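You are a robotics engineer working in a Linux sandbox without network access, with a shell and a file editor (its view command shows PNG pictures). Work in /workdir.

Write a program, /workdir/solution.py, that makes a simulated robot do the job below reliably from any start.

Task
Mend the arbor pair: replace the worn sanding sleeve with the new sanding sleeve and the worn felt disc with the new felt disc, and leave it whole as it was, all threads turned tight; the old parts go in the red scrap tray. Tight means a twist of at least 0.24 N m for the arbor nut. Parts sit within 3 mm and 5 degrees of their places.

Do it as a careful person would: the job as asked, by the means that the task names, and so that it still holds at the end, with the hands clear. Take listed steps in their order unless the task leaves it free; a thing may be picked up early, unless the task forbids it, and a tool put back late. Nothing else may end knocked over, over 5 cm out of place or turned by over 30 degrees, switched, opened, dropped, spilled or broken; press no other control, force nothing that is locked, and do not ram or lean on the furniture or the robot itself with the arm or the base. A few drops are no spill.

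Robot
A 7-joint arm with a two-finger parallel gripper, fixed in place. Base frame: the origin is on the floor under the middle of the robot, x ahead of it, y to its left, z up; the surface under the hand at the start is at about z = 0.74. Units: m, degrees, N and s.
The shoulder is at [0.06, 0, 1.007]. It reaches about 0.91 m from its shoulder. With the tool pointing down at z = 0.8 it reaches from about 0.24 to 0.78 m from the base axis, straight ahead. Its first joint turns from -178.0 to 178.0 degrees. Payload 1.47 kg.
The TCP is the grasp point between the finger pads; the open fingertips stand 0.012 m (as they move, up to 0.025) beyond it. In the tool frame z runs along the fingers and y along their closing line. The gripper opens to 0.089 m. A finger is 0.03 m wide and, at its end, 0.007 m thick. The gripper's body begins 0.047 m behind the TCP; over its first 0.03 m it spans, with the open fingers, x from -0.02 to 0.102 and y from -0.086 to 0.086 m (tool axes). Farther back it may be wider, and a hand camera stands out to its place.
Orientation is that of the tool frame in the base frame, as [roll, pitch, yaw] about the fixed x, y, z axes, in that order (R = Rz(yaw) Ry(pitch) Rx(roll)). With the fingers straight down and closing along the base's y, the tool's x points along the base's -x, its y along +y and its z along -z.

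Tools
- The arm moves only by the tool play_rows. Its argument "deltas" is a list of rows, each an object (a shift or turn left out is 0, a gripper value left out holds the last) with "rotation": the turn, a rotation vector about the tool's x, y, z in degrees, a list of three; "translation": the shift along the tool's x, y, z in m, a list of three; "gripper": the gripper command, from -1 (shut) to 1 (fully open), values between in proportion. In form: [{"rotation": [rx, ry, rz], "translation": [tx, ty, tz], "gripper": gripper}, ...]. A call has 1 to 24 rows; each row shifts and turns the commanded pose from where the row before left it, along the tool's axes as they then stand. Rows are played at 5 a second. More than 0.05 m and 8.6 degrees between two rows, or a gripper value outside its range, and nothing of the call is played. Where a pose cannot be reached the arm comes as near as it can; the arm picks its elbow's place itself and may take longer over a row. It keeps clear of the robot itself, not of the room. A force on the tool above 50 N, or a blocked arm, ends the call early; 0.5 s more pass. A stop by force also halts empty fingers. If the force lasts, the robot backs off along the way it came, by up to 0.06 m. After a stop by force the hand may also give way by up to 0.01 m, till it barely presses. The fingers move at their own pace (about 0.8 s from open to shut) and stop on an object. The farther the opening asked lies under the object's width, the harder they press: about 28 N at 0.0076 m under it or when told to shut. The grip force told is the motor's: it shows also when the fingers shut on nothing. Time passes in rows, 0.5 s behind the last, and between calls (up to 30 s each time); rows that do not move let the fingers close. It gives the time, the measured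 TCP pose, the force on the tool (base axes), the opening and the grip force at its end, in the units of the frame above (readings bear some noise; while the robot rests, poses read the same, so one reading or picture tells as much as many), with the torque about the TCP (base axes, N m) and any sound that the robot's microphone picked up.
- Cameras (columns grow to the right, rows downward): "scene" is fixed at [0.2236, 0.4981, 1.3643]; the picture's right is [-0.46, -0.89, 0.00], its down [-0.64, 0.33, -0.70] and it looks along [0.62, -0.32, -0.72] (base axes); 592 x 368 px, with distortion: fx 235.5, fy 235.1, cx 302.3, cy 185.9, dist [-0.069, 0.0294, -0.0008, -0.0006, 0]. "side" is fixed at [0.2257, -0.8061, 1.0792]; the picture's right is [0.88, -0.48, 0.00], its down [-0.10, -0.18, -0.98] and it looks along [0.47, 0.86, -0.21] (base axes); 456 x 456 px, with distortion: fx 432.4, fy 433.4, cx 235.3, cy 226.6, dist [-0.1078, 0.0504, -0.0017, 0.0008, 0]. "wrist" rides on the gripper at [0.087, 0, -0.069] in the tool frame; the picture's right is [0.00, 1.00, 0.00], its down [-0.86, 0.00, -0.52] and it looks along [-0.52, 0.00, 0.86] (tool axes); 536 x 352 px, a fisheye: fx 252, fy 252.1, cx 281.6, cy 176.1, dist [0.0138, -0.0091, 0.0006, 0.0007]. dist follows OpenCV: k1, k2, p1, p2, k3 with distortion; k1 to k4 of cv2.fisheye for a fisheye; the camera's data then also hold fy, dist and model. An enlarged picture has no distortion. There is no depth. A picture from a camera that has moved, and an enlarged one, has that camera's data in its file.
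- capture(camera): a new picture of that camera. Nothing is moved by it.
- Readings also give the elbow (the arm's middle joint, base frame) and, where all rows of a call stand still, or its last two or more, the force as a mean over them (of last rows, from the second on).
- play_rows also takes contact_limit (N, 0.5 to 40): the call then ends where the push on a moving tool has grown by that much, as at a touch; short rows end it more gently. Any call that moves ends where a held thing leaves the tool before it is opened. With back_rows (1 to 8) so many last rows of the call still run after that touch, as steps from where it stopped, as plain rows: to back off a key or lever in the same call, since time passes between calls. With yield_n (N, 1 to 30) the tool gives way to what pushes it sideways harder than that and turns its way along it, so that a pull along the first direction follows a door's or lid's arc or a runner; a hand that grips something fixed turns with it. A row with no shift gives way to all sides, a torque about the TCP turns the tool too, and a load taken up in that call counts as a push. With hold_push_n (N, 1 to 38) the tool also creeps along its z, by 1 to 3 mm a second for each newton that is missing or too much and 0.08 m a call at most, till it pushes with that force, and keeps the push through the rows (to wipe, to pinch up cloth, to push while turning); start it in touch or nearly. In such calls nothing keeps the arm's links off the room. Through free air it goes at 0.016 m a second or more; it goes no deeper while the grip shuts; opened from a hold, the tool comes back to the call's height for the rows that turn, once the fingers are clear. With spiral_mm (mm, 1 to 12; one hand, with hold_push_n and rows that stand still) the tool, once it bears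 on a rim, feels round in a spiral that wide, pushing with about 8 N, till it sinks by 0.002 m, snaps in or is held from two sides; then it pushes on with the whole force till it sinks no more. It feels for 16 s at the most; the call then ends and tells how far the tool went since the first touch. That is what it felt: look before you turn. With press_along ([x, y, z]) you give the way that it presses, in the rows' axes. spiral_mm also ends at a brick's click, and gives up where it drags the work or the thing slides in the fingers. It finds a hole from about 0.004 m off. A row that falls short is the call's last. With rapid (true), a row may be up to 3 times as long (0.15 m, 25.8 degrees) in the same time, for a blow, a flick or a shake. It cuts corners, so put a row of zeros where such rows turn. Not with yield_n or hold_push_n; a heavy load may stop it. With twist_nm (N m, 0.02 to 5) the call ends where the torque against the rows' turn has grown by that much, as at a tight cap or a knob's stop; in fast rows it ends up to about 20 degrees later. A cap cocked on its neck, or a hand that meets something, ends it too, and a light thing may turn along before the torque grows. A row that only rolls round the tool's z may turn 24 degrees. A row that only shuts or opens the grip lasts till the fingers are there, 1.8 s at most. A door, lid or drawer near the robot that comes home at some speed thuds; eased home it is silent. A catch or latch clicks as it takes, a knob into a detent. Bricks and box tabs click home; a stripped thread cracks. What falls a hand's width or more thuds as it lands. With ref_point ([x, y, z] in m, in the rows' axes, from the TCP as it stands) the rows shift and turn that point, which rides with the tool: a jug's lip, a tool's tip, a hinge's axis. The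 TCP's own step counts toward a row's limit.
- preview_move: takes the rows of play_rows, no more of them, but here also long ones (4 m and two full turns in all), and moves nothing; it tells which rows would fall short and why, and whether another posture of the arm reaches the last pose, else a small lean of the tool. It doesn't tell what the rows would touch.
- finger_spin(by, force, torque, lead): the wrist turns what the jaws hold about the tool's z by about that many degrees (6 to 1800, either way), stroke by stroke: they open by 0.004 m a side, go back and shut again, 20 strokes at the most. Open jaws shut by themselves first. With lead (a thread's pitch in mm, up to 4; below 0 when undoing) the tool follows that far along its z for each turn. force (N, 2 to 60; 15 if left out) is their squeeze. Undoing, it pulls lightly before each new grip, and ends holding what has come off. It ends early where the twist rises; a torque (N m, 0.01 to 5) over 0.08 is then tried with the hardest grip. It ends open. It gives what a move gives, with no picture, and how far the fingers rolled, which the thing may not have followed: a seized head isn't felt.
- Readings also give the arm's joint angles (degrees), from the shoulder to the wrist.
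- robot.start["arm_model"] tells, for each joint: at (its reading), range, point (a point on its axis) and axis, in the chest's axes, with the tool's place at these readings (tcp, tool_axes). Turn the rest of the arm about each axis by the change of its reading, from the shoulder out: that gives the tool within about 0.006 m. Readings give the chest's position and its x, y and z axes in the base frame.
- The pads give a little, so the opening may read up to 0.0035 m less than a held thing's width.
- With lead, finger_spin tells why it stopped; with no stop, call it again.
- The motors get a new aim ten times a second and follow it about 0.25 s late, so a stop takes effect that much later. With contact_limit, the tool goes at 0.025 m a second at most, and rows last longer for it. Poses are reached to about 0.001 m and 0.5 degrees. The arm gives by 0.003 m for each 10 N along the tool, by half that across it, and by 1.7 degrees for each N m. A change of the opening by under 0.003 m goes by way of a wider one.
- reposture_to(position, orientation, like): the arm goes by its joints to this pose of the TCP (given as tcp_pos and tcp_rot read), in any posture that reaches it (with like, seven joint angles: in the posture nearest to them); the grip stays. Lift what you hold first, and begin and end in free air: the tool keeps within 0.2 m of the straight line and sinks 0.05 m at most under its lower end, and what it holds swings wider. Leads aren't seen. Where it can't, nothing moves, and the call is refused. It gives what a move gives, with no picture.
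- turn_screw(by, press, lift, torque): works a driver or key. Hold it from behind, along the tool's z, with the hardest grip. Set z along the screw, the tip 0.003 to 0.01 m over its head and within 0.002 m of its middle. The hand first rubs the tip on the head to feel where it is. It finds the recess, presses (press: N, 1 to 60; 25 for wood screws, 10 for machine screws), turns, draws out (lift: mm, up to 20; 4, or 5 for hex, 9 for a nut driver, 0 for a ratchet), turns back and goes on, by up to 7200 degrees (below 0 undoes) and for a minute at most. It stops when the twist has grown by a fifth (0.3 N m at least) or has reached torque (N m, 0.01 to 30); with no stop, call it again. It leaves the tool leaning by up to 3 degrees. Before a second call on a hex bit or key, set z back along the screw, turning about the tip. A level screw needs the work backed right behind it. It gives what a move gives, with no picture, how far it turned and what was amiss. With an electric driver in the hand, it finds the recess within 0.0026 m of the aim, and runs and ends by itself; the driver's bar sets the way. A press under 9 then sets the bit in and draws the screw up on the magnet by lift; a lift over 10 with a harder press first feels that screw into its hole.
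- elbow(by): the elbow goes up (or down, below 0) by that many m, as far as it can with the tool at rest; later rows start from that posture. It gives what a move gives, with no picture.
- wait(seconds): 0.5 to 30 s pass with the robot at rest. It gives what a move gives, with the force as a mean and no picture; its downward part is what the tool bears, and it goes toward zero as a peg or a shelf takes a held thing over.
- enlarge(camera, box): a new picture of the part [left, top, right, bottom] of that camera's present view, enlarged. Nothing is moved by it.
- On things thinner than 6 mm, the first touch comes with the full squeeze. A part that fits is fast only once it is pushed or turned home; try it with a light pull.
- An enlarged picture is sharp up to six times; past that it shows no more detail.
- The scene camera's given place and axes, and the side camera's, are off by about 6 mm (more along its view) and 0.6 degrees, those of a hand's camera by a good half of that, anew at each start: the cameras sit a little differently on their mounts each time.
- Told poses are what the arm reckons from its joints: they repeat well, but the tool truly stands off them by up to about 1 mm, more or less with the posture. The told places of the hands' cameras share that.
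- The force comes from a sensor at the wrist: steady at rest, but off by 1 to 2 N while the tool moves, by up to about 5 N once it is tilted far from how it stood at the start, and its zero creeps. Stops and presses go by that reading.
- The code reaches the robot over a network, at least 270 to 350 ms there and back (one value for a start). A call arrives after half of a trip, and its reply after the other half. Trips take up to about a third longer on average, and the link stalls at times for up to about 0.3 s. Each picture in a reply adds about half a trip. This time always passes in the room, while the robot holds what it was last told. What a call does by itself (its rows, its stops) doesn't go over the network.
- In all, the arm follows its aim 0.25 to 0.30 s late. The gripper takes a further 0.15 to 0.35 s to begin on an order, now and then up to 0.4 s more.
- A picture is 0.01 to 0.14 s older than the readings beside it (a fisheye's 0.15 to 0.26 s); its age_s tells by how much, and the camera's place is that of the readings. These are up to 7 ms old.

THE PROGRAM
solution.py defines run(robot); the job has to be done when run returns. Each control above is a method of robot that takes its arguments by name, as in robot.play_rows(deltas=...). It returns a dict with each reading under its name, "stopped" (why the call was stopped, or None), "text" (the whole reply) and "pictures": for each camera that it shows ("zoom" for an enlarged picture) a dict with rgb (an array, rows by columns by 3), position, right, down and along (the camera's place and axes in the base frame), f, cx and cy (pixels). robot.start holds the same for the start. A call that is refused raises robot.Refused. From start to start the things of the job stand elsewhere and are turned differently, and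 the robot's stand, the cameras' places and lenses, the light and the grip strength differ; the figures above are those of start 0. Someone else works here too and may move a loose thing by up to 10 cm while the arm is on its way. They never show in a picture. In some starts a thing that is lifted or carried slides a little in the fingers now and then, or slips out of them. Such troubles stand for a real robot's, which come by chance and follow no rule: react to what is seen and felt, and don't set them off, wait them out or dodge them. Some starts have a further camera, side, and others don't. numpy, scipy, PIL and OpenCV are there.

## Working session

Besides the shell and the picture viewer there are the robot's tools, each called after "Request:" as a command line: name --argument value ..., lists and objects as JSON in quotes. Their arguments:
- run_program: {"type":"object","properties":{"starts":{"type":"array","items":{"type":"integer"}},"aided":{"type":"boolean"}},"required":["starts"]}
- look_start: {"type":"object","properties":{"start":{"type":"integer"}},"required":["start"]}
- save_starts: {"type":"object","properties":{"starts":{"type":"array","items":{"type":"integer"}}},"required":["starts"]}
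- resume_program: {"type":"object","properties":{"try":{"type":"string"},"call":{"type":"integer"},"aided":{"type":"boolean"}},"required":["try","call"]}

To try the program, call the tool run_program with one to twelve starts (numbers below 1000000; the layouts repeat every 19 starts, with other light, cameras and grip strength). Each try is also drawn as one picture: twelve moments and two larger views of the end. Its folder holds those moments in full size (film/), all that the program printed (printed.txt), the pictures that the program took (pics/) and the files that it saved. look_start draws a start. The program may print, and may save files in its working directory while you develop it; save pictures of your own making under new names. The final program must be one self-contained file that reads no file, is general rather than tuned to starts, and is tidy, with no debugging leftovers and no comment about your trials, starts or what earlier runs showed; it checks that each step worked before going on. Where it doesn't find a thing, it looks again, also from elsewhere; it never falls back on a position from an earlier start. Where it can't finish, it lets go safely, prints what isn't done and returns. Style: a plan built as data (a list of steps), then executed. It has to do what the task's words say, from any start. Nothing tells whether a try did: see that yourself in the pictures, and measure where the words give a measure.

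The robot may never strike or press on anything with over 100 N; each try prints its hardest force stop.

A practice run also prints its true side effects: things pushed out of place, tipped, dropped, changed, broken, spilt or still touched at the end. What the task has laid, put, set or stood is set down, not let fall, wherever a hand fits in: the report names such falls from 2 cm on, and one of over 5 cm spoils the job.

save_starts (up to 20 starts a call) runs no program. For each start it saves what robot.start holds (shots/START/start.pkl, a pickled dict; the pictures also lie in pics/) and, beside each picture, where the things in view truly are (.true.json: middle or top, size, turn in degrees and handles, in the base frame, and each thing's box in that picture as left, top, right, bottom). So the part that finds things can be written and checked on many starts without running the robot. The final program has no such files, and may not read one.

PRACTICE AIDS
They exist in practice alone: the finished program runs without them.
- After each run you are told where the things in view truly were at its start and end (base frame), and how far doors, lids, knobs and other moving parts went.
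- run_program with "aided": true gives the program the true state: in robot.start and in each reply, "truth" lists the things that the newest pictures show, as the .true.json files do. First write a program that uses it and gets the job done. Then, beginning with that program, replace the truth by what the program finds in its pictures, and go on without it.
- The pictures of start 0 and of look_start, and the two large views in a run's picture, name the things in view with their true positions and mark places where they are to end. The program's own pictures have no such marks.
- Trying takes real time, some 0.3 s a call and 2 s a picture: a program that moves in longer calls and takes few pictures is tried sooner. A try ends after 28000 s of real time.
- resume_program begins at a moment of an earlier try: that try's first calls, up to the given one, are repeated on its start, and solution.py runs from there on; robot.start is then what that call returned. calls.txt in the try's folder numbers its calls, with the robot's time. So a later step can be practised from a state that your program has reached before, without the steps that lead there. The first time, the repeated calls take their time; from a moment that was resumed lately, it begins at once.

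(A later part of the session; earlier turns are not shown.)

```bash
cd /workdir; cat dev/src/c_survey.py dev/src/d_bench.py
```

```text
# ---------------------------------------------------------------------------------- the survey

Spot = namedtuple("Spot", "xy yaw score")


class Survey:
    """Wide pictures of the bench, laid onto level planes as maps of colour."""

    CELL = 0.004

    def __init__(self, views, table):
        self.views, self.table = views, table
        x, y = np.arange(-0.1, 1.1, self.CELL), np.arange(-1.05, 0.8, self.CELL)
        self.xy = np.stack(np.meshgrid(x, y, indexing="ij"), -1)

    def plane(self, height):
        return np.dstack([self.xy, np.full(self.xy.shape[:2], self.table + height)])

    def within(self, xy, reach):
        return np.linalg.norm(self.xy - xy[:2], axis=-1) < reach

    def table_tint(self):
        """The tint of most of the ground within the arm's reach."""
        points = self.plane(0)[self.within(SHOULDER, 0.69) & ~self.within(SHOULDER, 0.35)]
        tints = np.vstack([tint[seen] for tint, seen in (view.tints(points) for view in self.views)])
        return np.median(tints[tints.max(1) < 1.25 * tints.min(1)], 0)

    def map(self, colour, height):
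        """For each cell, how surely that colour lies at that height; the steepest views count most."""
        points = self.plane(height)
        total, weights = 0.0, 1e-9
        for view in self.views:
            tints, seen = view.tints(points)
            weight = seen * unit(view.eye - points)[..., 2] ** 16
            shows = has_colour(tints, colour) & (has_colour(tints, "table") == (colour == "table"))
            total, weights = total + weight * shows, weights + weight
        return (total / weights).astype(np.float32)

    def steepest(self, point, count):
        """The views that show a point best."""
        around = point + grid(0.02, 0.02)
        views = [view for view in self.views if view.sees(around, view.project(around)).all()]
        return sorted(views, key=lambda view: -unit(view.eye - point)[2])[:count]

    def match(self, chart, pattern, size, yaws=(0,), allowed=True):
        """Where a map best shows a pattern(u, v), which is 1 on the thing and -1 beside it."""
        ticks = np.arange(-int(size / self.CELL), int(size / self.CELL) + 1) * self.CELL
        x, y = np.meshgrid(ticks, ticks, indexing="ij")
        best = Spot(SHOULDER[:2], 0.0, -1.0)
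        for yaw in yaws:
            cos, sin = heading(yaw)
            mask = pattern(cos * x + sin * y, cos * y - sin * x)
            kernel = (mask > 0) / (mask > 0).sum() - (mask < 0) / (mask < 0).sum()
            scores = cv2.filter2D(chart, -1, kernel.astype(np.float32), borderType=cv2.BORDER_CONSTANT)
            scores = np.where(allowed, scores, -1)
            cell = np.unravel_index(scores.argmax(), scores.shape)
            if scores[cell] > best.score:
                best = Spot(self.xy[cell], float(yaw), float(scores[cell]))
        return best

    def slab(self, chart, size, allowed=True):
        def pattern(u, v):
            outside = np.maximum(np.abs(u) - size[0] / 2, np.abs(v) - size[1] / 2)
            return (outside < 0) * 1 - ((outside > 0.004) & (outside < 0.03))
        return self.match(chart, pattern, size[0] * 0.8, range(0, 180, 3), allowed)

    def arbor_pair(self, sand, buff):
        """The middle between the nuts on the green plate; the yaw points from buff to sand."""
        plate = self.slab(self.map("green", PLATE_SIZE[2]), PLATE_SIZE, self.within(SHOULDER, 0.85))
        ends, score = [], 1.0
        for side in (1, -1):
            height = self.table + (sand.nut.seat + buff.nut.seat + NUT.height) / 2
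            guess = at_height(plate.xy + side * ARBOR_SPACING / 2 * heading(plate.yaw), height)
            fits = [fit_upright(view, sand.nut, guess, 0.06, 0.002) for view in self.steepest(guess, 1)]
            ends.append(fits[0].centre[:2] if fits else guess[:2])
            score = min(score, fits[0].score if fits else 0.0)
        yellow = self.map("yellow", 0.06)
        ends.sort(key=lambda end: yellow[self.within(end, 0.045)].sum())
        spaced = abs(apart(*ends) - ARBOR_SPACING) < 0.015
        return Spot((ends[0] + ends[1]) / 2, bearing(ends[0] - ends[1]), score * spaced * (plate.score > 0.25))

    def tray(self, near, reach):
        return self.slab(self.map("red", TRAY_SIZE[2] * 0.8), TRAY_SIZE, self.within(near, reach))

    def leaflet(self, near):
        """The middle of the leaflet's front foot; its yaw points from there to its back."""
        def pattern(u, v):
            paper = (u > 0) & (u < 0.03) & (np.abs(v) < LEAFLET_SIZE[0] / 2)
            around = (u > -0.02) & (u < 0.015) & (np.abs(v) < LEAFLET_SIZE[0] / 2 + 0.05)
            return 1 * paper - (around & ~paper)
        chart = cv2.morphologyEx(self.map("white", 0), cv2.MORPH_CLOSE, np.ones((3, 3)))
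        yaws = azimuth(near) + np.arange(-60, 61, 2)
        return self.match(chart, pattern, LEAFLET_SIZE[0] * 0.65, yaws, self.within(near, 0.4))

    def blobs(self, part, allowed):
        """The places that show most of a part's colour, the likeliest first."""
        def pattern(u, v):
            outside = np.hypot(u, v) - part.shape.radius
            return (outside < 0) * 1 - ((outside > 0.008) & (outside < 0.022))

        chart = self.map(part.colour, part.shape.height * 0.6)
        for _ in range(6):
            blob = self.match(chart, pattern, part.shape.radius + 0.022, allowed=allowed)
            if blob.score < 0.08:
                return
            allowed = allowed & ~self.within(blob.xy, 0.025)
            yield at_height(blob.xy, self.table + part.shape.height / 2)

    def find(self, part, allowed):
        """The centre of a part that stands upright on the table, or None."""
        fits = [fit_upright(view, part, blob, 0.018, 0.002)
                for blob in self.blobs(part, allowed) for view in self.steepest(blob, 2)]
        best = max(fits, key=lambda fit: fit.score, default=None)
        return best.centre if best and best.score > 0.45 else None


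def tray_contour(params, table):
    """Points and tangents of the tray's rim, for each (x, y, yaw)."""
    long = np.stack([*heading(params[:, 2]), 0 * params[:, 2]], -1)[:, None]
    short = np.cross(UP, long)
    middle = np.c_[params[:, :2], np.full(len(params), table + TRAY_SIZE[2])][:, None]
    steps = np.linspace(-0.42, 0.42, 20)[None, :, None]
    points, tangents = [], []
    for along, length, out, width in ((long, TRAY_SIZE[0], short, TRAY_SIZE[1]),
                                      (short, TRAY_SIZE[1], long, TRAY_SIZE[0])):
        for side in (0.5, -0.5):
            points.append(middle + side * width * out + steps * length * along)
            tangents.append(np.broadcast_to(0.1 * length * along, points[-1].shape))
    return np.concatenate(points, 1), np.concatenate(tangents, 1)


def fit_tray(view, guess, table):
    """The tray's rim, near a guess from its colour."""
    def contour(params):
        return tray_contour(params, table)

    trials = np.vstack([[*guess.xy, guess.yaw + turn] + grid(0.024, 0.003) for turn in (-6, -3, 0, 3, 6)])
    params = refine(view, contour, trials[contour_score(view, contour(trials), 0.002).argmax()], [0.005, 0.005, 3])
    return Spot(params[:2], params[2], min(guess.score, contour_score(view, contour(params[None]), 0.001)[0]))


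# ---------------------------------------------------------------------------------- room to move
# A pose is [x, y, z, yaw, pitch] of the TCP: the camera looks along yaw, and with a pitch above
# zero the fingers lean that way too.

def tool_frames(poses):
    angles = np.stack([poses[..., 3], -poses[..., 4]], -1)
    return Rotation.from_euler("ZY", angles, degrees=True).as_matrix() * [-1, 1, -1]


def unwound(yaw, point):
    """The same yaw, counted so that the wrist gets there within its range."""
    return azimuth(point) + (yaw - azimuth(point) + 20) % 360 - 20


def raised(pose, by):
    return pose + np.array([0, 0, by, 0, 0])


def overreach(poses):
    """How far the wrist would have to stand beyond what the arm spans with ease."""
    axis = tool_frames(poses)[..., 2]
    flange = poses[..., :3] - 0.247 * axis - SHOULDER
    along = (flange * axis).sum(-1)
    across = np.linalg.norm(flange - along[..., None] * axis, axis=-1)
    return np.hypot(along, across - 0.076) - 0.628


def within_reach(poses):
    """The poses, drawn in toward the shoulder as far as the arm needs."""
    poses = poses.copy()
    for _ in range(3):
        poses[..., :2] -= np.maximum(overreach(poses), 0)[..., None] * unit(poses[..., :2] - SHOULDER[:2])
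    return poses


def hand_points(opening):
    """Points on the skin of the hand, in the tool frame."""
    tip, half = tip_length(opening), opening / 2
    fingers = [combinations([-0.015, 0, 0.015], [half + out, -half - out], [z]) for out, z in
               ((0, tip), (0.008, tip), (0.011, tip - 0.015), (0.014, tip - 0.032), (0.027, -0.028))]
    body = combinations(np.linspace(-0.02, 0.102, 8), np.linspace(-0.086, 0.086, 11), [-0.047])
    back = combinations(np.linspace(-0.045, 0.115, 4), np.linspace(-0.09, 0.09, 4), [-0.085])
    wrist = combinations([-0.07, 0, 0.07], [-0.07, 0, 0.07], [-0.15, -0.24])
    return np.vstack([*fingers, body, back, wrist])


def part_points(shape, centre, axis):
    """Points on both rims of a part."""
    sideways = np.linalg.svd(axis[None])[2][1:]
    rim = shape.radius * heading(np.arange(0, 360, 30)).T @ sideways
    return np.vstack([centre + rim + side * shape.height * axis for side in (-0.5, 0.5)])


def box_distance(points, spot, size):
    """How far the points lie outside a rectangle, seen from above (below zero: inside)."""
    offset = points[..., :2] - spot.xy
    return np.maximum(np.abs(offset @ heading(spot.yaw)) - size[0] / 2,
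                      np.abs(offset @ heading(spot.yaw + 90)) - size[1] / 2)


class Bench:
    """What stands on the table, as far as it is known."""

    def __init__(self):
        self.table = TABLE_GUESS
        self.plate = self.tray = self.leaflet = None
        self.arbors = {name: Arbor(name) for name in STACKS}

    def others(self, part):
        return [other for arbor in self.arbors.values() for other in arbor.parts.values()
                if other is not part and other.centre is not None]

    def seat_of(self, part, arbor):
        """Where the part's centre is when it sits in its place."""
        return at_height(arbor.xy, self.table + part.seat + part.shape.height / 2)

    def arbor_under(self, point):
        """The arbor that a point is over, or None."""
        return next((arbor for arbor in self.arbors.values() if apart(arbor.xy, point) < 0.024), None)

    def floor_at(self, xy):
        if box_distance(xy, self.plate, PLATE_SIZE) < 0:
            return self.table + PLATE_SIZE[2]
        return self.table + TRAY_FLOOR * (box_distance(xy, self.tray, TRAY_SIZE) < 0)

    def leaflet_distance(self, points):
        """The leaflet stands like a tent."""
        if self.leaflet is None:
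            return np.ones(points.shape[:-1])
        length, depth, height = LEAFLET_SIZE
        offset = points[..., :2] - self.leaflet.xy
        out, up = unit(np.array([height, depth / 2]))
        roof = (np.abs(offset @ heading(self.leaflet.yaw) - depth / 2) - depth / 2) * out
        return np.maximum(roof + (points[..., 2] - self.table) * up,
                          np.abs(offset @ heading(self.leaflet.yaw + 90)) - length / 2) - 0.004

    def solids(self, points, part):
        """For all things but that part and the leaflet: how far the points lie beside it, and its height."""
        posts = [(other.centre, other.shape.radius + other.shape.height / 2 * np.hypot(*other.axis[:2]),
                  other.centre[2] + half_extent(other.shape, other.axis) - self.table)
                 for other in self.others(part)]
        if self.plate is not None:
            yield box_distance(points, self.plate, PLATE_SIZE), PLATE_SIZE[2]
            yield box_distance(points, self.plate, LUGS_SIZE), LUGS_SIZE[2]
            yield np.abs(box_distance(points, self.tray, TRAY_SIZE) + TRAY_WALL / 2) - TRAY_WALL / 2, TRAY_SIZE[2]
            for arbor in self.arbors.values():
                posts += [(arbor.xy, 0.009, arbor.tip), (arbor.xy, 0.025, STACK_FOOT)]
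            posts.append((self.arbors["sand"].xy, SLEEVE.bore, STACK_FOOT + SLEEVE.height))
        for xy, radius, top in posts:
            yield np.linalg.norm(points[..., :2] - xy[:2], axis=-1) - radius, top

    def clearance(self, poses, hull, part=None):
        """For each pose, the least gap between a hull (tool frame) and all things but that part."""
        points = poses[:, None, :3] + np.einsum("nij,mj->nmi", tool_frames(poses), hull)
        z = points[..., 2] - self.table
        gaps = [z + 0.02 * (hull[:, 2] > -0.04), self.leaflet_distance(points)]
        return np.min(gaps + [np.maximum(beside, z - top) for beside, top in self.solids(points, part)], (0, 2))

    def resting(self, part, places, axes):
        """Centres and axes of a part that is lowered at each place, in each attitude, until it rests."""
        inner = part.shape._replace(radius=min(part.shape.bore + 0.006, part.shape.radius))
        skin = np.array([np.vstack([part_points(shape, 0, axis) for shape in (part.shape, inner)]) for axis in axes])
        points = places[:, None, None] + skin
        ground = TRAY_FLOOR * (box_distance(points, self.tray, TRAY_SIZE) < 0)
        for beside, top in self.solids(points, part):
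            ground = np.maximum(ground, top * (beside < -0.003))
        centres = np.repeat(places, len(axes), 0)
        centres[:, 2] = self.table + (ground - skin[..., 2]).max(-1).ravel()
        return centres, np.tile(axes, (len(places), 1))

    def identify(self, view, part, near, reach):
        """How a part lies near a point, by a picture: as it should if that suits, else in any way it can."""
        arbor = self.arbor_under(near)
        if arbor is not None and part in arbor.parts.values():
            proper = fit_upright(view, part, self.seat_of(part, arbor), 0.002, rise=0.0007)
        else:
            proper = fit_part(view, part, *self.resting(part, near + grid(reach, 0.001), UP[None]), 0.001,
                              (0.003, 0.003, 0))
        if proper.score > 0.68:
            return proper
        centres, axes = self.resting(part, near + grid(reach, 0.004), attitudes())
        fits = [fit_tumbled(view, part, centres, axes)]
        if arbor is not None:
            lowest = self.resting(part, at_height(arbor.xy, 0)[None], UP[None])[0][0, 2]
            places = np.vstack([at_height(arbor.xy, z) + grid(0.004, 0.002)
                                for z in np.arange(lowest, self.table + arbor.tip + 0.02, 0.003)])
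            leans = attitudes()[:21]
            fits.append(fit_tumbled(view, part, np.repeat(places, len(leans), 0), np.tile(leans, (len(places), 1))))
        odd = max(fits, key=lambda fit: fit.score)
        return odd if odd.score > proper.score + 0.07 else proper

    def choose(self, poses, costs, hull, part):
        """The cheapest of some poses, counting reach, the wrist's range and a lack of room."""
        turns = poses[:, 3] - np.degrees(np.arctan2(poses[:, 1] - SHOULDER[1], poses[:, 0] - SHOULDER[0]))
        usable = (turns > TURN_RANGE[0] - 1) & (turns < TURN_RANGE[1] + 1)
        usable &= (overreach(poses) < 0) & (overreach(raised(poses, 0.05)) < 0.003)
        poses, costs = poses[usable], (costs + 0.02 * np.abs(turns - 90))[usable]
        order, best, lowest = costs.argsort(), None, np.inf
        for first in range(0, len(order), 200):
            batch = order[first:first + 200]
            if costs[batch[0]] >= lowest:
                break
            room = self.clearance(poses[batch], hull, part)
            totals = costs[batch] + 700 * np.maximum(0.013 - room, 0) + 8000 * np.maximum(0.004 - room, 0)
            if totals.min() < lowest:
                best, lowest = poses[batch[totals.argmin()]], totals.min()
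        if best is None:
            raise GiveUp(f"the place for the {part.name} is out of reach")
        return best

    def route(self, start, goal, hull, part):
        """Poses from start to goal that keep low, but over everything in the way."""
        def polar(pose):
            return np.array([apart(pose, SHOULDER), azimuth(pose), *pose[2:]])

        span = max(apart(start, goal) / 0.012, np.abs(goal[3:] - start[3:]).max() / 6)
        path = np.linspace(polar(start), polar(goal), int(span) + 2)
        path[:, :2] = SHOULDER[:2] + path[:, :1] * heading(path[:, 1]).T
        path[:, 2] = min(start[2], goal[2])
        for _ in range(40):
            path = within_reach(path)
            lowest = path[:, 2] + (tool_frames(path)[:, 2] @ hull.T).min(1)
            tight = (self.clearance(path, hull, part) < 0.014) | (lowest < self.table + 0.03)
            if not tight.any():
                break
            path[tight, 2] += 0.007
        along = np.r_[0, np.cumsum(np.hypot(*np.diff(path[:, :2], axis=0).T) + 0.002)]
        path[[0, -1], 2] = np.maximum(path[[0, -1], 2], [start[2], goal[2]])
        peaks = np.max([np.roll(np.pad(path[:, 2], 1), shift)[1:-1] for shift in (-1, 0, 1)], 0)
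        path[:, 2] = (peaks - 0.8 * np.abs(along[:, None] - along)).max(1)
        return np.vstack([within_reach(path), goal])
```

```bash
cd /workdir; cat dev/src/e_arm.py; sed -n 1,300p dev/src/f_job.py
```

```text
# ---------------------------------------------------------------------------------- the arm

class Arm:
    """Moves, grips and takes pictures; raises Slipped as soon as a held part has left the fingers."""

    def __init__(self, robot):
        self.robot, self.mount, self.grey = robot, np.zeros(6), np.ones(3)
        self.lens = robot.start["pictures"]["wrist"]
        self.held = self.held_centre = self.held_axis = None
        self.note(robot.start)
        self.reset_aim()

    def note(self, reply):
        self.reply, self.opening = reply, reply["grip_width"]
        self.tcp = np.array(reply["tcp_pos"], float)
        self.tool = Rotation.from_euler("xyz", reply["tcp_rot"], degrees=True).as_matrix()

    def reset_aim(self):
        """Rows count from the commanded pose, which is not told; the aim is an estimate of it."""
        self.aim, self.aim_tool, self.doubt = self.tcp, self.tool, np.ones(2)

    def correct_aim(self, distance):
        """Draw the aim toward the measured pose (a scalar Kalman filter); false if the arm fell short."""
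        gap, miss = self.tcp - self.aim, Rotation.from_matrix(self.aim_tool.T @ self.tool).as_rotvec()
        excess = max(np.linalg.norm(gap) / 0.0025, np.degrees(np.linalg.norm(miss)) / 1.5)
        self.doubt += [0.06 + self.doubt[1] * (distance / 0.12) ** 2, 0.04]
        self.doubt = gain = self.doubt / (self.doubt + 1)
        self.aim = self.aim + gain[0] * gap
        self.aim_tool = self.aim_tool @ Rotation.from_rotvec(gain[1] * miss).as_matrix()
        if excess > 1:
            self.reset_aim()
        return excess < 5

    @property
    def pose(self):
        yaw, pitch, _ = Rotation.from_matrix(self.aim_tool * [-1, 1, -1]).as_euler("ZYX", degrees=True)
        return np.array([*self.aim, unwound(yaw, self.aim), -pitch])

    @property
    def turn(self):
        return self.pose[3] - azimuth(self.tcp)

    def hull(self, opening=None):
        """Points on the hand and on what it holds, in the tool frame."""
        points = hand_points(self.opening if opening is None else opening)
        if self.held is None:
            return points
        return np.vstack([points, part_points(self.held.shape, self.held_centre, self.held_axis)])

    def play(self, rows, **options):
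        """Play rows; true if the call was stopped early."""
        self.note(self.robot.play_rows(deltas=rows, **options))
        stopped = bool(self.reply["stopped"])
        for row in rows:
            self.aim = self.aim + self.aim_tool @ row.get("translation", np.zeros(3))
            turn = Rotation.from_rotvec(row.get("rotation", np.zeros(3)), degrees=True)
            self.aim_tool = self.aim_tool @ turn.as_matrix()
        if stopped and not options:
            self.note(self.robot.wait(seconds=1.0))
        if stopped and "contact_limit" in options:  # such moves are upright, and the aim stays on their line
            self.aim[2] = self.tcp[2]
        elif stopped or "hold_push_n" in options:
            self.reset_aim()
        if self.held is not None:
            self.held.centre = self.tcp + self.tool @ self.held_centre
            self.held.axis = self.tool @ self.held_axis
            width = 2 * self.held.shape.radius
            if self.opening < max(width / 2, width - 0.8 * self.held.shape.squeeze):
                part, self.held = self.held, None
                raise Slipped(f"the {part.name} slipped out of the fingers")
        return stopped

    def glide(self, path, pace=0.04, **options):
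        """Follow poses, at most pace a row, easing in and out; true if stopped early."""
        path = np.vstack([self.pose, path])
        steps = np.diff(path, axis=0)
        lengths = np.maximum(np.linalg.norm(steps[:, :3], axis=1) / pace, np.hypot(*steps[:, 3:].T) / 7.5)
        marks = np.r_[0, np.cumsum(lengths + 1e-6)]
        calls = int(marks[-1] / 21) + 1
        count = int(marks[-1] / calls) + 3
        speeds = np.minimum(np.minimum(np.arange(count) + 0.5, count - 0.5 - np.arange(count)) / 2, 1)
        for call in range(calls):
            stations = (call + np.cumsum(speeds) / speeds.sum()) * marks[-1] / calls
            poses = np.stack([np.interp(stations, marks, column) for column in path.T], -1)
            start, point, frame, rows = self.aim, self.aim, self.aim_tool, []
            for pose, tool in zip(poses, tool_frames(poses)):
                turn = Rotation.from_matrix(frame.T @ tool).as_rotvec(degrees=True)
                rows.append({"translation": ((pose[:3] - point) @ frame).tolist(), "rotation": turn.tolist()})
                point, frame = pose[:3], tool
            if self.play(rows + [{}], **options) or not self.correct_aim(np.linalg.norm(self.aim - start)):
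                return True
        return False

    def settle(self, pose):
        """Correct what a move has left over."""
        for _ in range(2):
            if np.any(np.abs(pose - self.pose) > [0.0003, 0.0003, 0.0004, 0.5, 0.3]):
                self.glide(pose, 0.01)

    def feel_down(self, pose, pace=0.0015, limit=3.5):
        """Go down to a pose until something is touched; true if so."""
        if not self.glide(pose, pace, contact_limit=limit):
            return False
        return self.tcp[2] - pose[2] < 0.002 or self.glide(pose, 0.001, contact_limit=2.5)

    def grip(self, opening):
        """Set the fingers to an opening; zero shuts them with all their force."""
        self.play([{"gripper": float(np.clip(2 * opening / MAX_OPENING - 1, -1, 1))}])

    def let_go(self):
        part, self.held = self.held, None
        self.grip(2 * part.shape.radius + 0.014)

    def roll(self, degrees, rows, lead=0.0, **options):
        """Turn about the tool's z (above zero does a thread up); true if stopped early."""
        row = {"rotation": [0, 0, degrees / rows], "translation": [0, 0, lead * degrees / rows / 360]}
        return self.play([row] * rows, **options)

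    def wind(self, turn):
        """Roll the open hand to a turn."""
        degrees = float(self.turn - turn)
        self.roll(degrees, int(abs(degrees) / 23.9) + 1)
        self.correct_aim(0)

    def view_of(self, picture):
        return View(picture, self.tcp, self.tool, self.opening, self.mount, self.grey)

    def look(self):
        return self.view_of(self.robot.capture(camera="wrist")["pictures"]["wrist"])

    def zoom(self, point, radius):
        """An enlarged picture of what lies within radius of a point."""
        ray = (point - self.tcp) @ self.tool - CAMERA_AT - self.mount[:3]
        x, y, z = np.array([[0, 1, 0], [-0.856, 0, -0.517], [-0.517, 0, 0.856]]) @ ray
        middle = unit(np.array([x, y])) * np.arctan2(np.hypot(x, y), z) * self.lens["f"]
        size = np.array(self.lens["rgb"].shape[1::-1])
        half = int(np.clip(self.lens["f"] * radius / np.linalg.norm(ray), 45, 150))
        middle = np.clip(middle + [self.lens["cx"], self.lens["cy"]], half, size - half).astype(int)
        box = [int(value) for value in (*(middle - half), *(middle + half))]
        return self.view_of(self.robot.enlarge(camera="wrist", box=box)["pictures"]["zoom"])


# ---------------------------------------------------------------------------------- the work

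def is_tight(twists):
    """Whether the twist is ample, or else enough and no longer growing (the fingers skid)."""
    return max(twists) > 1.6 * TWIST_NEEDED or max(twists[:-5], default=0) == max(twists) > 1.25 * TWIST_NEEDED


class Job:
    """The actions of the plan, and the handling that they share."""

    def __init__(self, robot):
        self.arm, self.bench = Arm(robot), Bench()
        self.overview = self.bare_table = None

    def travel(self, goal):
        arm = self.arm
        for _ in range(2):
            path = self.bench.route(arm.pose, goal, arm.hull(), arm.held)
            if not arm.glide(path, 0.045 if arm.held is None else 0.03):
                return
        raise GiveUp("the arm was stopped on its way")

    def over_arbor(self, arbor, z):
        """The pose for work on an arbor: the camera's side of the hand is along the plate."""
        yaw = unwound(self.bench.plate.yaw, arbor.xy)
        return np.array([*arbor.xy, z, np.clip(yaw, *(azimuth(arbor.xy) + np.array(STROKE))), 0])

    # ------------------------------------------------------------------------------ looking

    def sweep(self, radius=0.48, turn=90, azimuths=(-80, -55, -30, -5, 20)):
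        """Wide pictures from an arc high over the bench."""
        arm, views = self.arm, []
        arm.grip(MAX_OPENING)
        for angle in sorted(azimuths, reverse=azimuth(arm.tcp) > np.mean(azimuths)):
            xy = SHOULDER[:2] + radius * heading(angle)
            self.travel(np.array([*xy, self.bench.table + 0.41, angle + turn, 0]))
            views.append(arm.look())
        return views

    def look_over(self, xy, turn, height, behind):
        """A wide picture of the ground round a point, with the camera that far behind it."""
        yaw = azimuth(xy) + turn
        over = xy[:2] + (CAMERA_AT[0] - behind) * heading(yaw)
        pose = within_reach(np.array([*over, self.bench.table + height, yaw, 0]))
        while self.bench.clearance(pose[None], self.arm.hull(), self.arm.held)[0] < 0.025:
            pose = within_reach(raised(pose, 0.02))
        pose[3] = azimuth(pose) + np.clip(yaw - azimuth(pose), *TURN_RANGE)
        self.travel(pose)
        return self.arm.look()

    def open_ground(self, survey, part):
        """The cells of a survey where a loose part might lie."""
        bench = self.bench
        allowed = survey.within(SHOULDER, 0.92) & ~survey.within(SHOULDER, 0.24)
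        if bench.leaflet is not None:
            offset = survey.xy - bench.leaflet.xy
            depth, aside = offset @ heading(bench.leaflet.yaw), np.abs(offset @ heading(bench.leaflet.yaw + 90))
            allowed &= (depth < 0) | (aside > LEAFLET_SIZE[0] / 2 + 0.25 * depth)
        for arbor in bench.arbors.values():
            allowed &= ~survey.within(arbor.xy, 0.03)
        for other in bench.others(part):
            allowed &= ~survey.within(other.centre, 0.012)
        if part.colour == "red":
            allowed &= box_distance(survey.xy, bench.tray, TRAY_SIZE) > 0.015
        return allowed

    def inspect(self, part):
        """Look closely where a part should be; update its pose, and say whether it is there."""
        bench, shape = self.bench, part.shape
        view = self.arm.zoom(part.centre, shape.radius + 0.032)
        arbor = bench.arbor_under(part.centre)
        if arbor is None:
            fit = fit_loose(view, part, part.centre, bench.floor_at(part.centre), 0.016)
        else:
            fit = self.fit_on_arbor(view, part, arbor)
        if fit.score > GOOD_FIT:
            part.centre, part.axis = fit.centre, fit.axis
        return fit.score > GOOD_FIT

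    def fit_on_arbor(self, view, part, arbor):
        """A part that sits in its seat, or is caught higher up on the arbor."""
        seat = self.bench.seat_of(part, arbor)
        seated = fit_upright(view, part, seat, 0.002, rise=0.0007)
        if seated.score > 0.66:
            return seated
        heights = np.arange(self.bench.table + STACK_FOOT, self.bench.table + arbor.tip + 0.02, 0.003)
        centres = np.vstack([at_height(arbor.xy, z) + grid(0.004, 0.002) for z in heights])
        caught = fit_part(view, part, centres, UP, 0.002, (0.003, 0.003, 0.003), (4, 4))
        if caught.score < 0.66:
            centres = np.vstack([at_height(arbor.xy, z) + grid(0.012, 0.006) for z in heights[::2]])
            caught = max(caught, fit_tumbled(view, part, centres), key=lambda fit: fit.score)
        return caught if caught.score > seated.score + 0.06 else seated

    def search(self, part, near):
        """Look for a part that is not where it was: on an arbor, nearby, then all over the bench."""
        bench = self.bench
        for arbor in bench.arbors.values():
            if apart(arbor.xy, near) < 0.04:
                self.arm.grip(MAX_OPENING)
                self.travel(self.over_arbor(arbor, bench.table + arbor.tip + 0.045))
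                part.centre = at_height(arbor.xy, bench.table + arbor.tip - 0.025)
                if self.inspect(part):
                    return
        views, wrong = [], []
        for turn, height, reach in ((90, 0.26, 0.17), (210, 0.3, 0.22), (None, 0, 1.0), (290, 0.34, 1.0)):
            self.arm.grip(MAX_OPENING)
            views += self.sweep() if turn is None else [self.look_over(near, turn, height, 0.45 * height)]
            survey = Survey(views, bench.table)
            for _ in range(2):
                allowed = self.open_ground(survey, part) & survey.within(near, reach)
                for centre in wrong:
                    allowed &= ~survey.within(centre, 0.02)
                fit = survey.find(part, allowed, bench.floor_at)
                if fit is None:
                    break
                part.centre, part.axis = fit.centre, fit.axis
                self.hover(part)
                if self.inspect(part):
                    return
                wrong.append(fit.centre)
        part.centre = None
        raise GiveUp(f"the {part.name} is not to be found")

    def look_in_hand(self):
        """Measure how the held part sits in the fingers, since it may have slid."""
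        arm, shape = self.arm, self.arm.held.shape
        # In the hand's shade the part's colour does not count, and its bevels hardly show.
        part = Part(arm.held.name, shape._replace(radius=shape.radius - 0.45 * shape.bevel), None, None)
        centre, axis = arm.tcp + arm.tool @ arm.held_centre, arm.tool @ arm.held_axis
        view = arm.zoom(centre, shape.radius + 0.024)
        line = centre + np.arange(-0.006, 0.0061, 0.0007)[:, None] * arm.tool[:, 0]
        fit = fit_part(view, part, line, axis, 0.001, (0.002, 0.001, 0.0002), (0, 1), arm.tool)
        shifts = grid(0.015, 0.0015)[:, [0, 2, 1]] @ arm.tool.T
        leans = Rotation.from_rotvec(np.radians(np.arange(-36, 37, 6))[:, None] * arm.tool[:, 1]).apply(axis)
        slid = fit_part(view, part, np.repeat(centre + shifts, len(leans), 0), np.tile(leans, (len(shifts), 1)),
                        0.0015, (0.003, 0.001, 0.003), (1, 4), arm.tool)
        if slid.score > fit.score + 0.06:
            fit = slid
        if fit.score > GOOD_FIT:
            arm.held_centre = (fit.centre - arm.tcp) @ arm.tool * [1, 0, 1]
            arm.held_axis = unit(fit.axis @ arm.tool * [1, 0, 1])
        return fit.score > GOOD_FIT

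    def locate_tray(self):
        """Look at the tray until two looks agree on its place, since it is loose too."""
        bench = self.bench
        for turn, height in ((90, 0.16), (90, 0.19), (150, 0.26), (40, 0.33), (90, 0.3)):
            view = self.look_over(bench.tray.xy, turn, height, 0.35 * height)
            spot = fit_tray(view, Survey([view], bench.table).tray(bench.tray.xy, 0.2), bench.table)
            if spot.score < 0.4:
                continue
            shift = spot.xy - bench.tray.xy
            for other in bench.others(self.arm.held):
                if box_distance(other.centre, bench.tray, TRAY_SIZE) < 0:
                    other.centre[:2] += shift
            bench.tray = spot
            if np.hypot(*shift) < 0.015:
                return
        raise GiveUp("the scrap tray is not to be found")

    # ------------------------------------------------------------------------------ gripping

    def grasp_pose(self, part):
        """Where the hand is to shut on a part: across its axis, with room round the hand."""
        bench, shape = self.bench, part.shape
        arbor, upright = bench.arbor_under(part.centre), slant(part.axis) < 8
        if arbor is not None and upright:
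            z = part.centre[2] - shape.height / 2 + shape.hold + tip_length(2 * shape.radius)
            return np.array([*part.centre[:2], *self.over_arbor(arbor, z)[2:]])
        yaws = azimuth(part.centre) + np.arange(TURN_RANGE[0], TURN_RANGE[1] + 1, 10)
        if not upright:
            yaws = [unwound(bearing(part.axis) + half, part.centre) for half in (0, 180)]
        poses = combinations([0], [0], [0], yaws, np.arange(-36, 37, 3))
        tools = tool_frames(poses)
        off_middle = 0.008 * np.clip(poses[:, 4] / 20, -1, 1)
        dip = (0.015 - np.abs(off_middle)) * np.abs(np.sin(np.radians(poses[:, 4])))
        depth = shape.height / 2 - shape.hold if upright else 0.007
        poses[:, :2] = part.centre[:2]
        poses[:, 2] = part.centre[2] - np.minimum(depth, half_extent(shape, part.axis) - 0.0015 - dip)
        poses[:, :3] -= tip_length(2 * shape.radius) * tools[..., 2] + off_middle[:, None] * tools[..., 0]
        askew = slant(np.einsum("i,nij->nj", part.axis, tools))
        change = np.abs(poses[:, 3] - self.arm.pose[3]) * (apart(self.arm.tcp, part.centre) < 0.04)
        costs = askew + 5 * (askew > 2) + 0.03 * change
        return bench.choose(poses, costs, hand_points(2 * shape.radius + 0.016), part)

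    def hover(self, part):
        """Go over a part, ready to grip it and with the camera on it."""
        pose, opening = self.grasp_pose(part), 2 * part.shape.radius + 0.016
        if abs(self.arm.opening - opening) > 0.003:
            self.arm.grip(opening)
        arbor = self.bench.arbor_under(part.centre)
        top = max(part.centre[2] + half_extent(part.shape, part.axis), self.bench.table + 0.018)
        z = top + 0.055 if arbor is None else max(top + 0.055, self.bench.table + arbor.tip + 0.035)
        self.travel(within_reach(raised(pose, z - pose[2])))

    def locate(self, part):
        """Hover over a part until two looks agree on its pose, since it may be moved meanwhile."""
        for _ in range(8):
            before = part.centre.copy()
            self.hover(part)
            if not self.inspect(part):
                self.search(part, before)
            elif np.linalg.norm(part.centre - before) < 0.004:
                return
        raise GiveUp(f"the {part.name} does not lie still")

    def reach_round(self, part, pose):
        """Bring the open fingers down round a part."""
        arm = self.arm
        above = raised(pose, part.centre[2] + half_extent(part.shape, part.axis) + 0.034 - pose[2])
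        self.travel(above)
        arm.settle(above)
        if arm.feel_down(pose, 0.004, 6) and arm.tcp[2] > pose[2] + 0.003:
            arm.glide(raised(above, 0.015), 0.02)
            raise Lost(f"the hand met something on its way down to the {part.name}")
        arm.settle(pose)

    def shut_on(self, part):
        arm = self.arm
        arm.grip(2 * part.shape.radius - part.shape.squeeze)
        if not -min(0.0055, 0.7 * part.shape.squeeze) < arm.opening - 2 * part.shape.radius < 0.003:
            arm.grip(2 * part.shape.radius + 0.016)
            arm.glide(raised(arm.pose, 0.05), 0.015)
            raise Lost(f"the fingers did not close round the {part.name}")
        arm.held_centre = (part.centre - arm.tcp) @ arm.tool * [1, 0, 1]
        arm.held, arm.held_axis = part, unit(part.axis @ arm.tool * [1, 0, 1])

    def lift(self):
        """Raise the held part off the table, or off its shaft."""
        arm, part = self.arm, self.arm.held
        arbor = self.bench.arbor_under(part.centre)
        foot = part.centre[2] - half_extent(part.shape, part.axis)
        goal = raised(arm.pose, 0.03 if arbor is None else max(self.bench.table + arbor.tip + 0.016 - foot, 0.01))
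        for limit in (10, 20):
            if not arm.glide(goal, 0.005, contact_limit=limit):
                return
        raise GiveUp(f"the {part.name} is stuck")

    def take(self, part):
        """Get a part into the hand, from wherever it is."""
        self.locate(part)
        arbor = self.bench.arbor_under(part.centre)
        if arbor is not None and part is arbor.nut and slant(part.axis) < 8:
            self.unscrew(arbor)
        else:
            self.reach_round(part, self.grasp_pose(part))
            self.shut_on(part)
        self.lift()

    # ------------------------------------------------------------------------------ putting down

    def set_down(self, spots, costs):
        """Stand the held part on the best of some spots, as upright as the hand allows."""
        arm, bench, part = self.arm, self.bench, self.arm.held
        choice = combinations(range(len(spots)), range(TURN_RANGE[0] + 10, TURN_RANGE[1], 20), range(-44, 37, 4))
        index = choice[:, 0].astype(int)
        bearings = np.array([azimuth(spot) for spot in spots])
        poses = np.c_[spots[index], bearings[index] + choice[:, 1], choice[:, 2]]
        tools = tool_frames(poses)
        axes = tools @ arm.held_axis
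        poses[:, :3] += half_extent(part.shape, axes)[:, None] * UP - tools @ arm.held_centre
        pose = bench.choose(poses, costs[index] + slant(axes), arm.hull(2 * part.shape.radius + 0.014), part)
        self.travel(raised(pose, 0.032))
        arm.settle(raised(pose, 0.032))
        touched = arm.feel_down(raised(pose, 0.008), 0.004) or arm.feel_down(raised(pose, -0.012))
        if not touched or arm.tcp[2] > pose[2] + 0.018:
            arm.glide(raised(pose, 0.05), 0.01)
            return False
        arm.let_go()
        part.centre[2], part.axis = bench.floor_at(part.centre) + part.shape.height / 2, UP
        arm.glide(raised(arm.pose, 0.036), 0.015)
        return True

    def put_on_table(self):
        """Stand the held part on bare table nearby, clear of everything else."""
        bench, part = self.bench, self.arm.held
        spots = self.overview.plane(0)[self.bare_table & self.overview.within(SHOULDER, 0.665)]
        spots = spots[np.linalg.norm(spots[:, :2] - SHOULDER[:2], axis=1) > 0.35][::17]
        room = np.minimum(box_distance(spots, bench.plate, PLATE_SIZE) - 0.02,
                          np.minimum(box_distance(spots, bench.tray, TRAY_SIZE), bench.leaflet_distance(spots) - 0.1))
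        for other in bench.others(part):
            room = np.minimum(room, np.linalg.norm(spots[:, :2] - other.centre[:2], axis=1) - other.shape.radius)
        costs = 50 * np.linalg.norm(spots[:, :2] - part.centre[:2], axis=1) + 1000 * np.maximum(0.07 - room, 0)
        for _ in range(3):
            best = costs.argsort()[:25]
            if self.set_down(spots[best], costs[best]):
                return
            costs += 100 * (np.linalg.norm(spots[:, :2] - part.centre[:2], axis=1) < 0.08)
        raise GiveUp(f"no place was found for the {part.name}")

    def put_in_tray(self):
        """Stand the held part in the tray; the first one goes to an end, to leave room for the next."""
        bench, part = self.bench, self.arm.held
        for _ in range(3):
            self.locate_tray()
            self.look_in_hand()
            room = np.array(TRAY_SIZE[:2]) / 2 - TRAY_WALL - part.shape.radius - 0.011
            places = combinations(np.linspace(-1, 1, 7) * room[0], np.linspace(-1, 1, 3) * room[1])
            xy = bench.tray.xy + places @ np.array([heading(bench.tray.yaw), heading(bench.tray.yaw + 90)])
            first = all(box_distance(other.centre, bench.tray, TRAY_SIZE) > 0 for other in bench.others(part))
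```

```bash
cd /workdir; sed -n 300,600p dev/src/f_job.py
```

```text
            first = all(box_distance(other.centre, bench.tray, TRAY_SIZE) > 0 for other in bench.others(part))
            costs = 1000 * first * (room[0] - np.abs(places[:, 0])) + 30 * np.abs(places[:, 1])
            if self.set_down(np.c_[xy, np.full(len(xy), bench.table + TRAY_FLOOR)], costs):
                return
        raise GiveUp(f"the {part.name} cannot be set into the tray")

    def slide_on(self, arbor, rest):
        """Slide the held part down an arbor till its underside is rest over the table; true if done."""
        arm, bench, part = self.arm, self.bench, self.arm.held
        entry = part.seat + part.shape.height if part.shape is SLEEVE else arbor.tip

        def pose_at(height):
            axis = arm.held_axis * np.sign(arm.held_axis[2])
            tilt = np.degrees(np.arcsin(axis[0]))
            pose = self.over_arbor(arbor, bench.table + height + part.shape.height / 2)
            pose[4] = tilt if abs(tilt) > 3 else 0
            pose[:3] -= tool_frames(pose) @ arm.held_centre
            return pose

        for _ in range(2):
            self.travel(pose_at(arbor.tip + 0.018))
            if not self.look_in_hand() or slant(arm.held_axis) > 9:
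                return False
            arm.glide(pose_at(arbor.tip + 0.012), 0.01)
            arm.settle(pose_at(arbor.tip + 0.012))
            for height, pace in ((entry + 0.005, 0.005), (entry - 0.004, 0.0015), (rest + 0.005, 0.005),
                                 (rest - 0.005, 0.0015)):
                if pose_at(height)[2] < arm.tcp[2] - 0.001 and arm.feel_down(pose_at(height), pace):
                    break
            for _ in range(3):
                if arm.tcp[2] < pose_at(rest)[2] + 0.0035:
                    return True
                arm.play([{}] * 3, hold_push_n=5, spiral_mm=5)
            arm.glide(raised(arm.pose, pose_at(arbor.tip + 0.016)[2] - arm.tcp[2]), 0.005, contact_limit=20)
        return False

    def put_on_arbor(self, arbor, rest):
        """Leave the held part on an arbor; if it sits badly in the fingers, stand it on the table."""
        arm, part = self.arm, self.arm.held
        if slant(arm.held_axis) > 9 or not self.slide_on(arbor, rest):
            self.put_on_table()
            raise Lost(f"the {part.name} needs a new grip")
        arm.let_go()
        part.centre, part.axis = at_height(arbor.xy, self.bench.table + rest + part.shape.height / 2), UP

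    # ------------------------------------------------------------------------------ the nuts

    def nut_pose(self, arbor, turn):
        z = arbor.nut.centre[2] - NUT.height / 2 + NUT.hold + tip_length(2 * NUT.radius)
        return np.array([*arbor.xy, z, azimuth(arbor.xy) + turn, 0])

    def nut_holds(self):
        """Whether the gripped nut resists a light pull, so is on its thread."""
        arm, pose = self.arm, self.arm.pose
        for _ in range(3):
            height = arm.tcp[2]
            stopped = arm.glide(raised(pose, 0.005), 0.001, contact_limit=3)
            holds = stopped and arm.tcp[2] < min(height + 0.0005, pose[2] + 0.0025)
            if holds or not stopped:
                break
        arm.glide(pose, 0.002, contact_limit=12)
        return holds

    def unscrew(self, arbor):
        """Undo the nut, stroke by stroke, until it comes free in the fingers."""
        arm, nut, stroke = self.arm, arbor.nut, STROKE[1] - STROKE[0]
        free_at = self.bench.table + arbor.tip - 0.0085 + NUT.height / 2
        self.reach_round(nut, self.nut_pose(arbor, STROKE[0]))
        for _ in range(18):
            self.shut_on(nut)
            arm.roll(-stroke, 10, THREAD_PITCH)
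            if nut.centre[2] > free_at and not self.nut_holds():
                return
            arm.let_go()
            arm.wind(STROKE[0])
            arm.settle(self.nut_pose(arbor, STROKE[0]))
        raise GiveUp("the nut does not come off")

    def run_down(self, arbor):
        """Catch the thread with the nut and turn it down lightly until it seats."""
        arm, nut, stroke = self.arm, arbor.nut, STROKE[1] - STROKE[0]
        arm.settle(self.nut_pose(arbor, arm.turn))
        for _ in range(3):
            arm.wind(STROKE[1])
            arm.settle(self.nut_pose(arbor, STROKE[1]))
            self.shut_on(nut)
            arm.roll(stroke, 10, THREAD_PITCH, hold_push_n=3)
            caught = self.nut_holds()
            arm.let_go()
            if caught:
                break
        else:
            raise Lost("the nut does not catch its thread")
        for _ in range(14):
            arm.wind(STROKE[1])
            arm.grip(2 * NUT.radius - 0.004)
            seated = arm.roll(stroke, 10, THREAD_PITCH, twist_nm=0.1)
            arm.grip(2 * NUT.radius + 0.012)
            nut.centre[2] = arm.tcp[2] - tip_length(2 * NUT.radius) - NUT.hold + NUT.height / 2
            if seated and nut.centre[2] < self.bench.seat_of(nut, arbor)[2] + 0.003:
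                return
        raise Lost("the nut does not run down to its seat")

    # ------------------------------------------------------------------------------ the actions

    def survey(self):
        """Find the arbors, the tray, the leaflet and the new parts."""
        arm, bench = self.arm, self.bench
        angle = azimuth(arm.tcp)
        arm.robot.reposture_to(position=[*(SHOULDER[:2] + 0.42 * heading(angle)).tolist(), bench.table + 0.41],
                               orientation=[180, 0, (angle + 90) % 360 - 180], like=[angle, -10, 0, 110, 0, 80, 90])
        arm.note(arm.robot.wait(seconds=0.5))
        arm.reset_aim()
        views = []
        for route in ({}, {"radius": 0.52, "turn": 60, "azimuths": (-95, -68, -42, -17, 8, 35)}):
            views += self.sweep(**route)
            self.overview = survey = Survey(views, bench.table)
            arm.grey = arm.grey * survey.table_tint()
            for view in views:
                view.grey = arm.grey
            plate = survey.arbor_pair(*bench.arbors.values())
            tray, leaflet = survey.tray(plate.xy, 0.55), survey.leaflet(plate.xy)
            if plate.score > GOOD_FIT and tray.score > 0.6:
                break
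        else:
            raise GiveUp("the arbor pair and the scrap tray are not to be found")
        bench.plate, bench.tray, bench.leaflet = plate, tray, leaflet if leaflet.score > 0.4 else None
        for arbor, side in zip(bench.arbors.values(), (0.5, -0.5)):
            arbor.xy = plate.xy + side * ARBOR_SPACING * heading(plate.yaw)
        self.take_stock()

    def take_stock(self):
        """Enter the parts on the arbors, the new parts and the bare table from the overview."""
        bench, survey = self.bench, self.overview
        for arbor in bench.arbors.values():
            for part in arbor.parts.values():
                part.centre = bench.seat_of(part, arbor)
            allowed = self.open_ground(survey, arbor.spare) & survey.within(bench.plate.xy, 0.65)
            fit = survey.find(arbor.spare, allowed, bench.floor_at)
            arbor.spare.centre, arbor.spare.axis = fit[:2] if fit else (None, UP)
        self.bare_table = cv2.blur(survey.map("table", 0), (21, 21)) > 0.85

    def measure(self):
        """Find both shafts, the table's height and the camera's mount, from all round and by touch."""
        arm, bench, looks = self.arm, self.bench, []
        sand, buff = bench.arbors.values()
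        for arbor, turn, height in ((sand, 90, 0.1), (sand, 50, 0.05), (sand, 140, 0.05), (sand, 230, 0.05),
                                    (buff, 230, 0.05), (buff, 90, 0.05)):
            pose = np.array([*arbor.xy, bench.table + arbor.tip + height, azimuth(arbor.xy) + turn, 0])
            self.travel(within_reach(pose))
            centre = bench.seat_of(arbor.nut, arbor)
            view = arm.zoom(centre, 0.05)
            fit = fit_upright(view, arbor.nut, centre, 0.022, 0.0015, rise=0.008)
            fit = fit_upright(view, arbor.nut, fit.centre, 0.002, rise=0.008)
            if fit.score > GOOD_FIT:
                looks.append((arbor is buff, view, fit.centre))
        if len(looks) < 4 or len({look[0] for look in looks}) < 2:
            raise GiveUp("the arbor nuts are not seen well enough")
        self.adjust(looks)
        arm.grip(0)
        tip = self.over_arbor(buff, bench.table + buff.tip + tip_length(0))
        self.travel(raised(tip, 0.012))
        if not arm.feel_down(raised(tip, -0.012), 0.001, 2.5):
            raise GiveUp("the shaft's tip is not where it was seen")
        bench.table += arm.tcp[2] - tip[2]
        arm.glide(raised(tip, 0.03), 0.01)
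        self.adjust(looks)
        self.overview.table = bench.table
        for view in self.overview.views:
            view.remount(arm.mount)
        bench.plate = Spot((sand.xy + buff.xy) / 2, bearing(sand.xy - buff.xy), bench.plate.score)
        bench.tray = self.overview.tray(bench.tray.xy, 0.05)
        self.take_stock()
        for spare in (sand.spare, buff.spare):
            if spare.centre is None:
                self.search(spare, at_height(bench.plate.xy, bench.table))

    def adjust(self, looks):
        """Least squares for the camera's mount and both arbors, from where the nuts seemed to be."""
        arbors = list(self.bench.arbors.values())
        matrix, target = [np.eye(10)[:6] / np.repeat([0.005, 0.007], 3)[:, None]], [np.zeros(6)]
        for index, view, seen in looks:
            ray = seen - view.eye
            weight = (np.eye(3) - 0.67 * np.outer(unit(ray), unit(ray))) / 0.0002
            places = np.zeros((3, 4))
            places[:2, 2 * index:2 * index + 2] = np.eye(2)
            matrix.append(weight @ np.hstack([-view.tool, np.cross(ray, view.tool.T).T, places]))
            target.append(weight @ (seen - self.bench.seat_of(arbors[index].nut, arbors[index]) * UP))
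        solution = np.linalg.lstsq(np.vstack(matrix), np.concatenate(target), rcond=None)[0]
        self.arm.mount, arbors[0].xy, arbors[1].xy = solution[:6], solution[6:8], solution[8:]

    def bring(self, part, put, arrived):
        """Take a part and put it, again and again if need be, until a look shows it has arrived."""
        for _ in range(7):
            try:
                self.take(part)
                put()
                self.locate(part)
                if arrived():
                    return
            except Lost as trouble:
                print(f"Trying again: {trouble}.")
                self.arm.grip(2 * part.shape.radius + 0.016)
                if isinstance(trouble, Slipped):
                    self.search(part, part.centre.copy())
        raise GiveUp(f"the {part.name} could not be put in its place")

    def is_seated(self, part, arbor):
        offset = np.linalg.norm(part.centre - self.bench.seat_of(part, arbor))
        return offset < 0.003 and slant(part.axis) < 5

    def lay_aside(self, arbor, part):
        self.bring(part, self.put_on_table, lambda: self.bench.arbor_under(part.centre) is None)

    def scrap(self, arbor, part):
        self.bring(part, self.put_in_tray, lambda: box_distance(part.centre, self.bench.tray, TRAY_SIZE) < -0.015)

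    def fit(self, arbor, part):
        self.bring(part, lambda: self.put_on_arbor(arbor, part.seat), lambda: self.is_seated(part, arbor))

    def screw_on(self, arbor, part):
        def put():
            self.put_on_arbor(arbor, arbor.tip - 0.007)
            self.run_down(arbor)
            self.arm.glide(raised(self.arm.pose, 0.035), 0.015)
        self.bring(part, put, lambda: self.is_seated(part, arbor))

    def tighten(self, arbor, part):
        """Turn the nut on in small steps, until it is seen to resist with well over the twist needed."""
        arm, twists = self.arm, [0.0]
        part.centre = self.bench.seat_of(part, arbor)
        self.reach_round(part, self.nut_pose(arbor, 200))
        for _ in range(4):
            zero = arm.reply["torque"][2]
            self.shut_on(part)
            while arm.turn > STROKE[0] and not is_tight(twists):
                arm.roll(5, 2, THREAD_PITCH)
                twists.append(arm.reply["torque"][2] - zero)
            arm.let_go()
            if is_tight(twists):
                break
            arm.wind(200)
        arm.glide(raised(arm.pose, 0.04), 0.015)
        if max(twists) < TWIST_NEEDED:
            raise GiveUp("the nut does not get tight")
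        print(f"The nut is tight, at {max(twists):.2f} N m.")

    def stand_clear(self):
        """Put down whatever is held and take the hand away from the work."""
        arm = self.arm
        if arm.held is not None:
            try:
                if self.bench.arbor_under(arm.held.centre) is None:
                    self.put_on_table()
            except (GiveUp, Lost):
                arm.feel_down(raised(arm.pose, -0.15), 0.004)
        arm.held = None
        arm.grip(max(arm.opening + 0.014, 0.05))
        arm.glide(raised(arm.pose, 0.06), 0.01, contact_limit=10)
        angle = azimuth(arm.tcp)
        self.travel(np.array([*(SHOULDER[:2] + 0.45 * heading(angle)), self.bench.table + 0.3, angle + 90, 0]))


# ---------------------------------------------------------------------------------- the plan

Step = namedtuple("Step", "action arbor part", defaults=(None, None))


def make_plan():
    plan = [Step("survey"), Step("measure")]
    for arbor, stack in STACKS.items():
        worn, *kept, nut = (name for name, _, _ in stack)
        plan += [Step("lay_aside", arbor, name) for name in (nut, *reversed(kept))]
        plan += [Step("scrap", arbor, worn)]
        plan += [Step("fit", arbor, name) for name in (SPARES[arbor][0], *kept)]
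        plan += [Step("screw_on", arbor, nut), Step("tighten", arbor, nut)]
    return plan


def describe(step):
    words = step.action.replace("_", " ")
    return words if step.part is None else f"{words} the {step.part} ({step.arbor} arbor)"


def run(robot):
    job, plan = Job(robot), make_plan()
    try:
        while plan:
            step = plan[0]
            arbor = job.bench.arbors.get(step.arbor)
            getattr(job, step.action)(*(() if arbor is None else (arbor, arbor.parts[step.part])))
            plan.pop(0)
        print("Both arbors are mended and tight, and the old parts are in the scrap tray.")
    except (GiveUp, Lost, robot.Refused) as trouble:
        print(f"Stopping: {trouble}. Not done: {'; '.join(map(describe, plan))}.")
    try:
        job.stand_clear()
    except (GiveUp, Lost, robot.Refused) as trouble:
        print(f"The hand is not clear of the work: {trouble}.")
```

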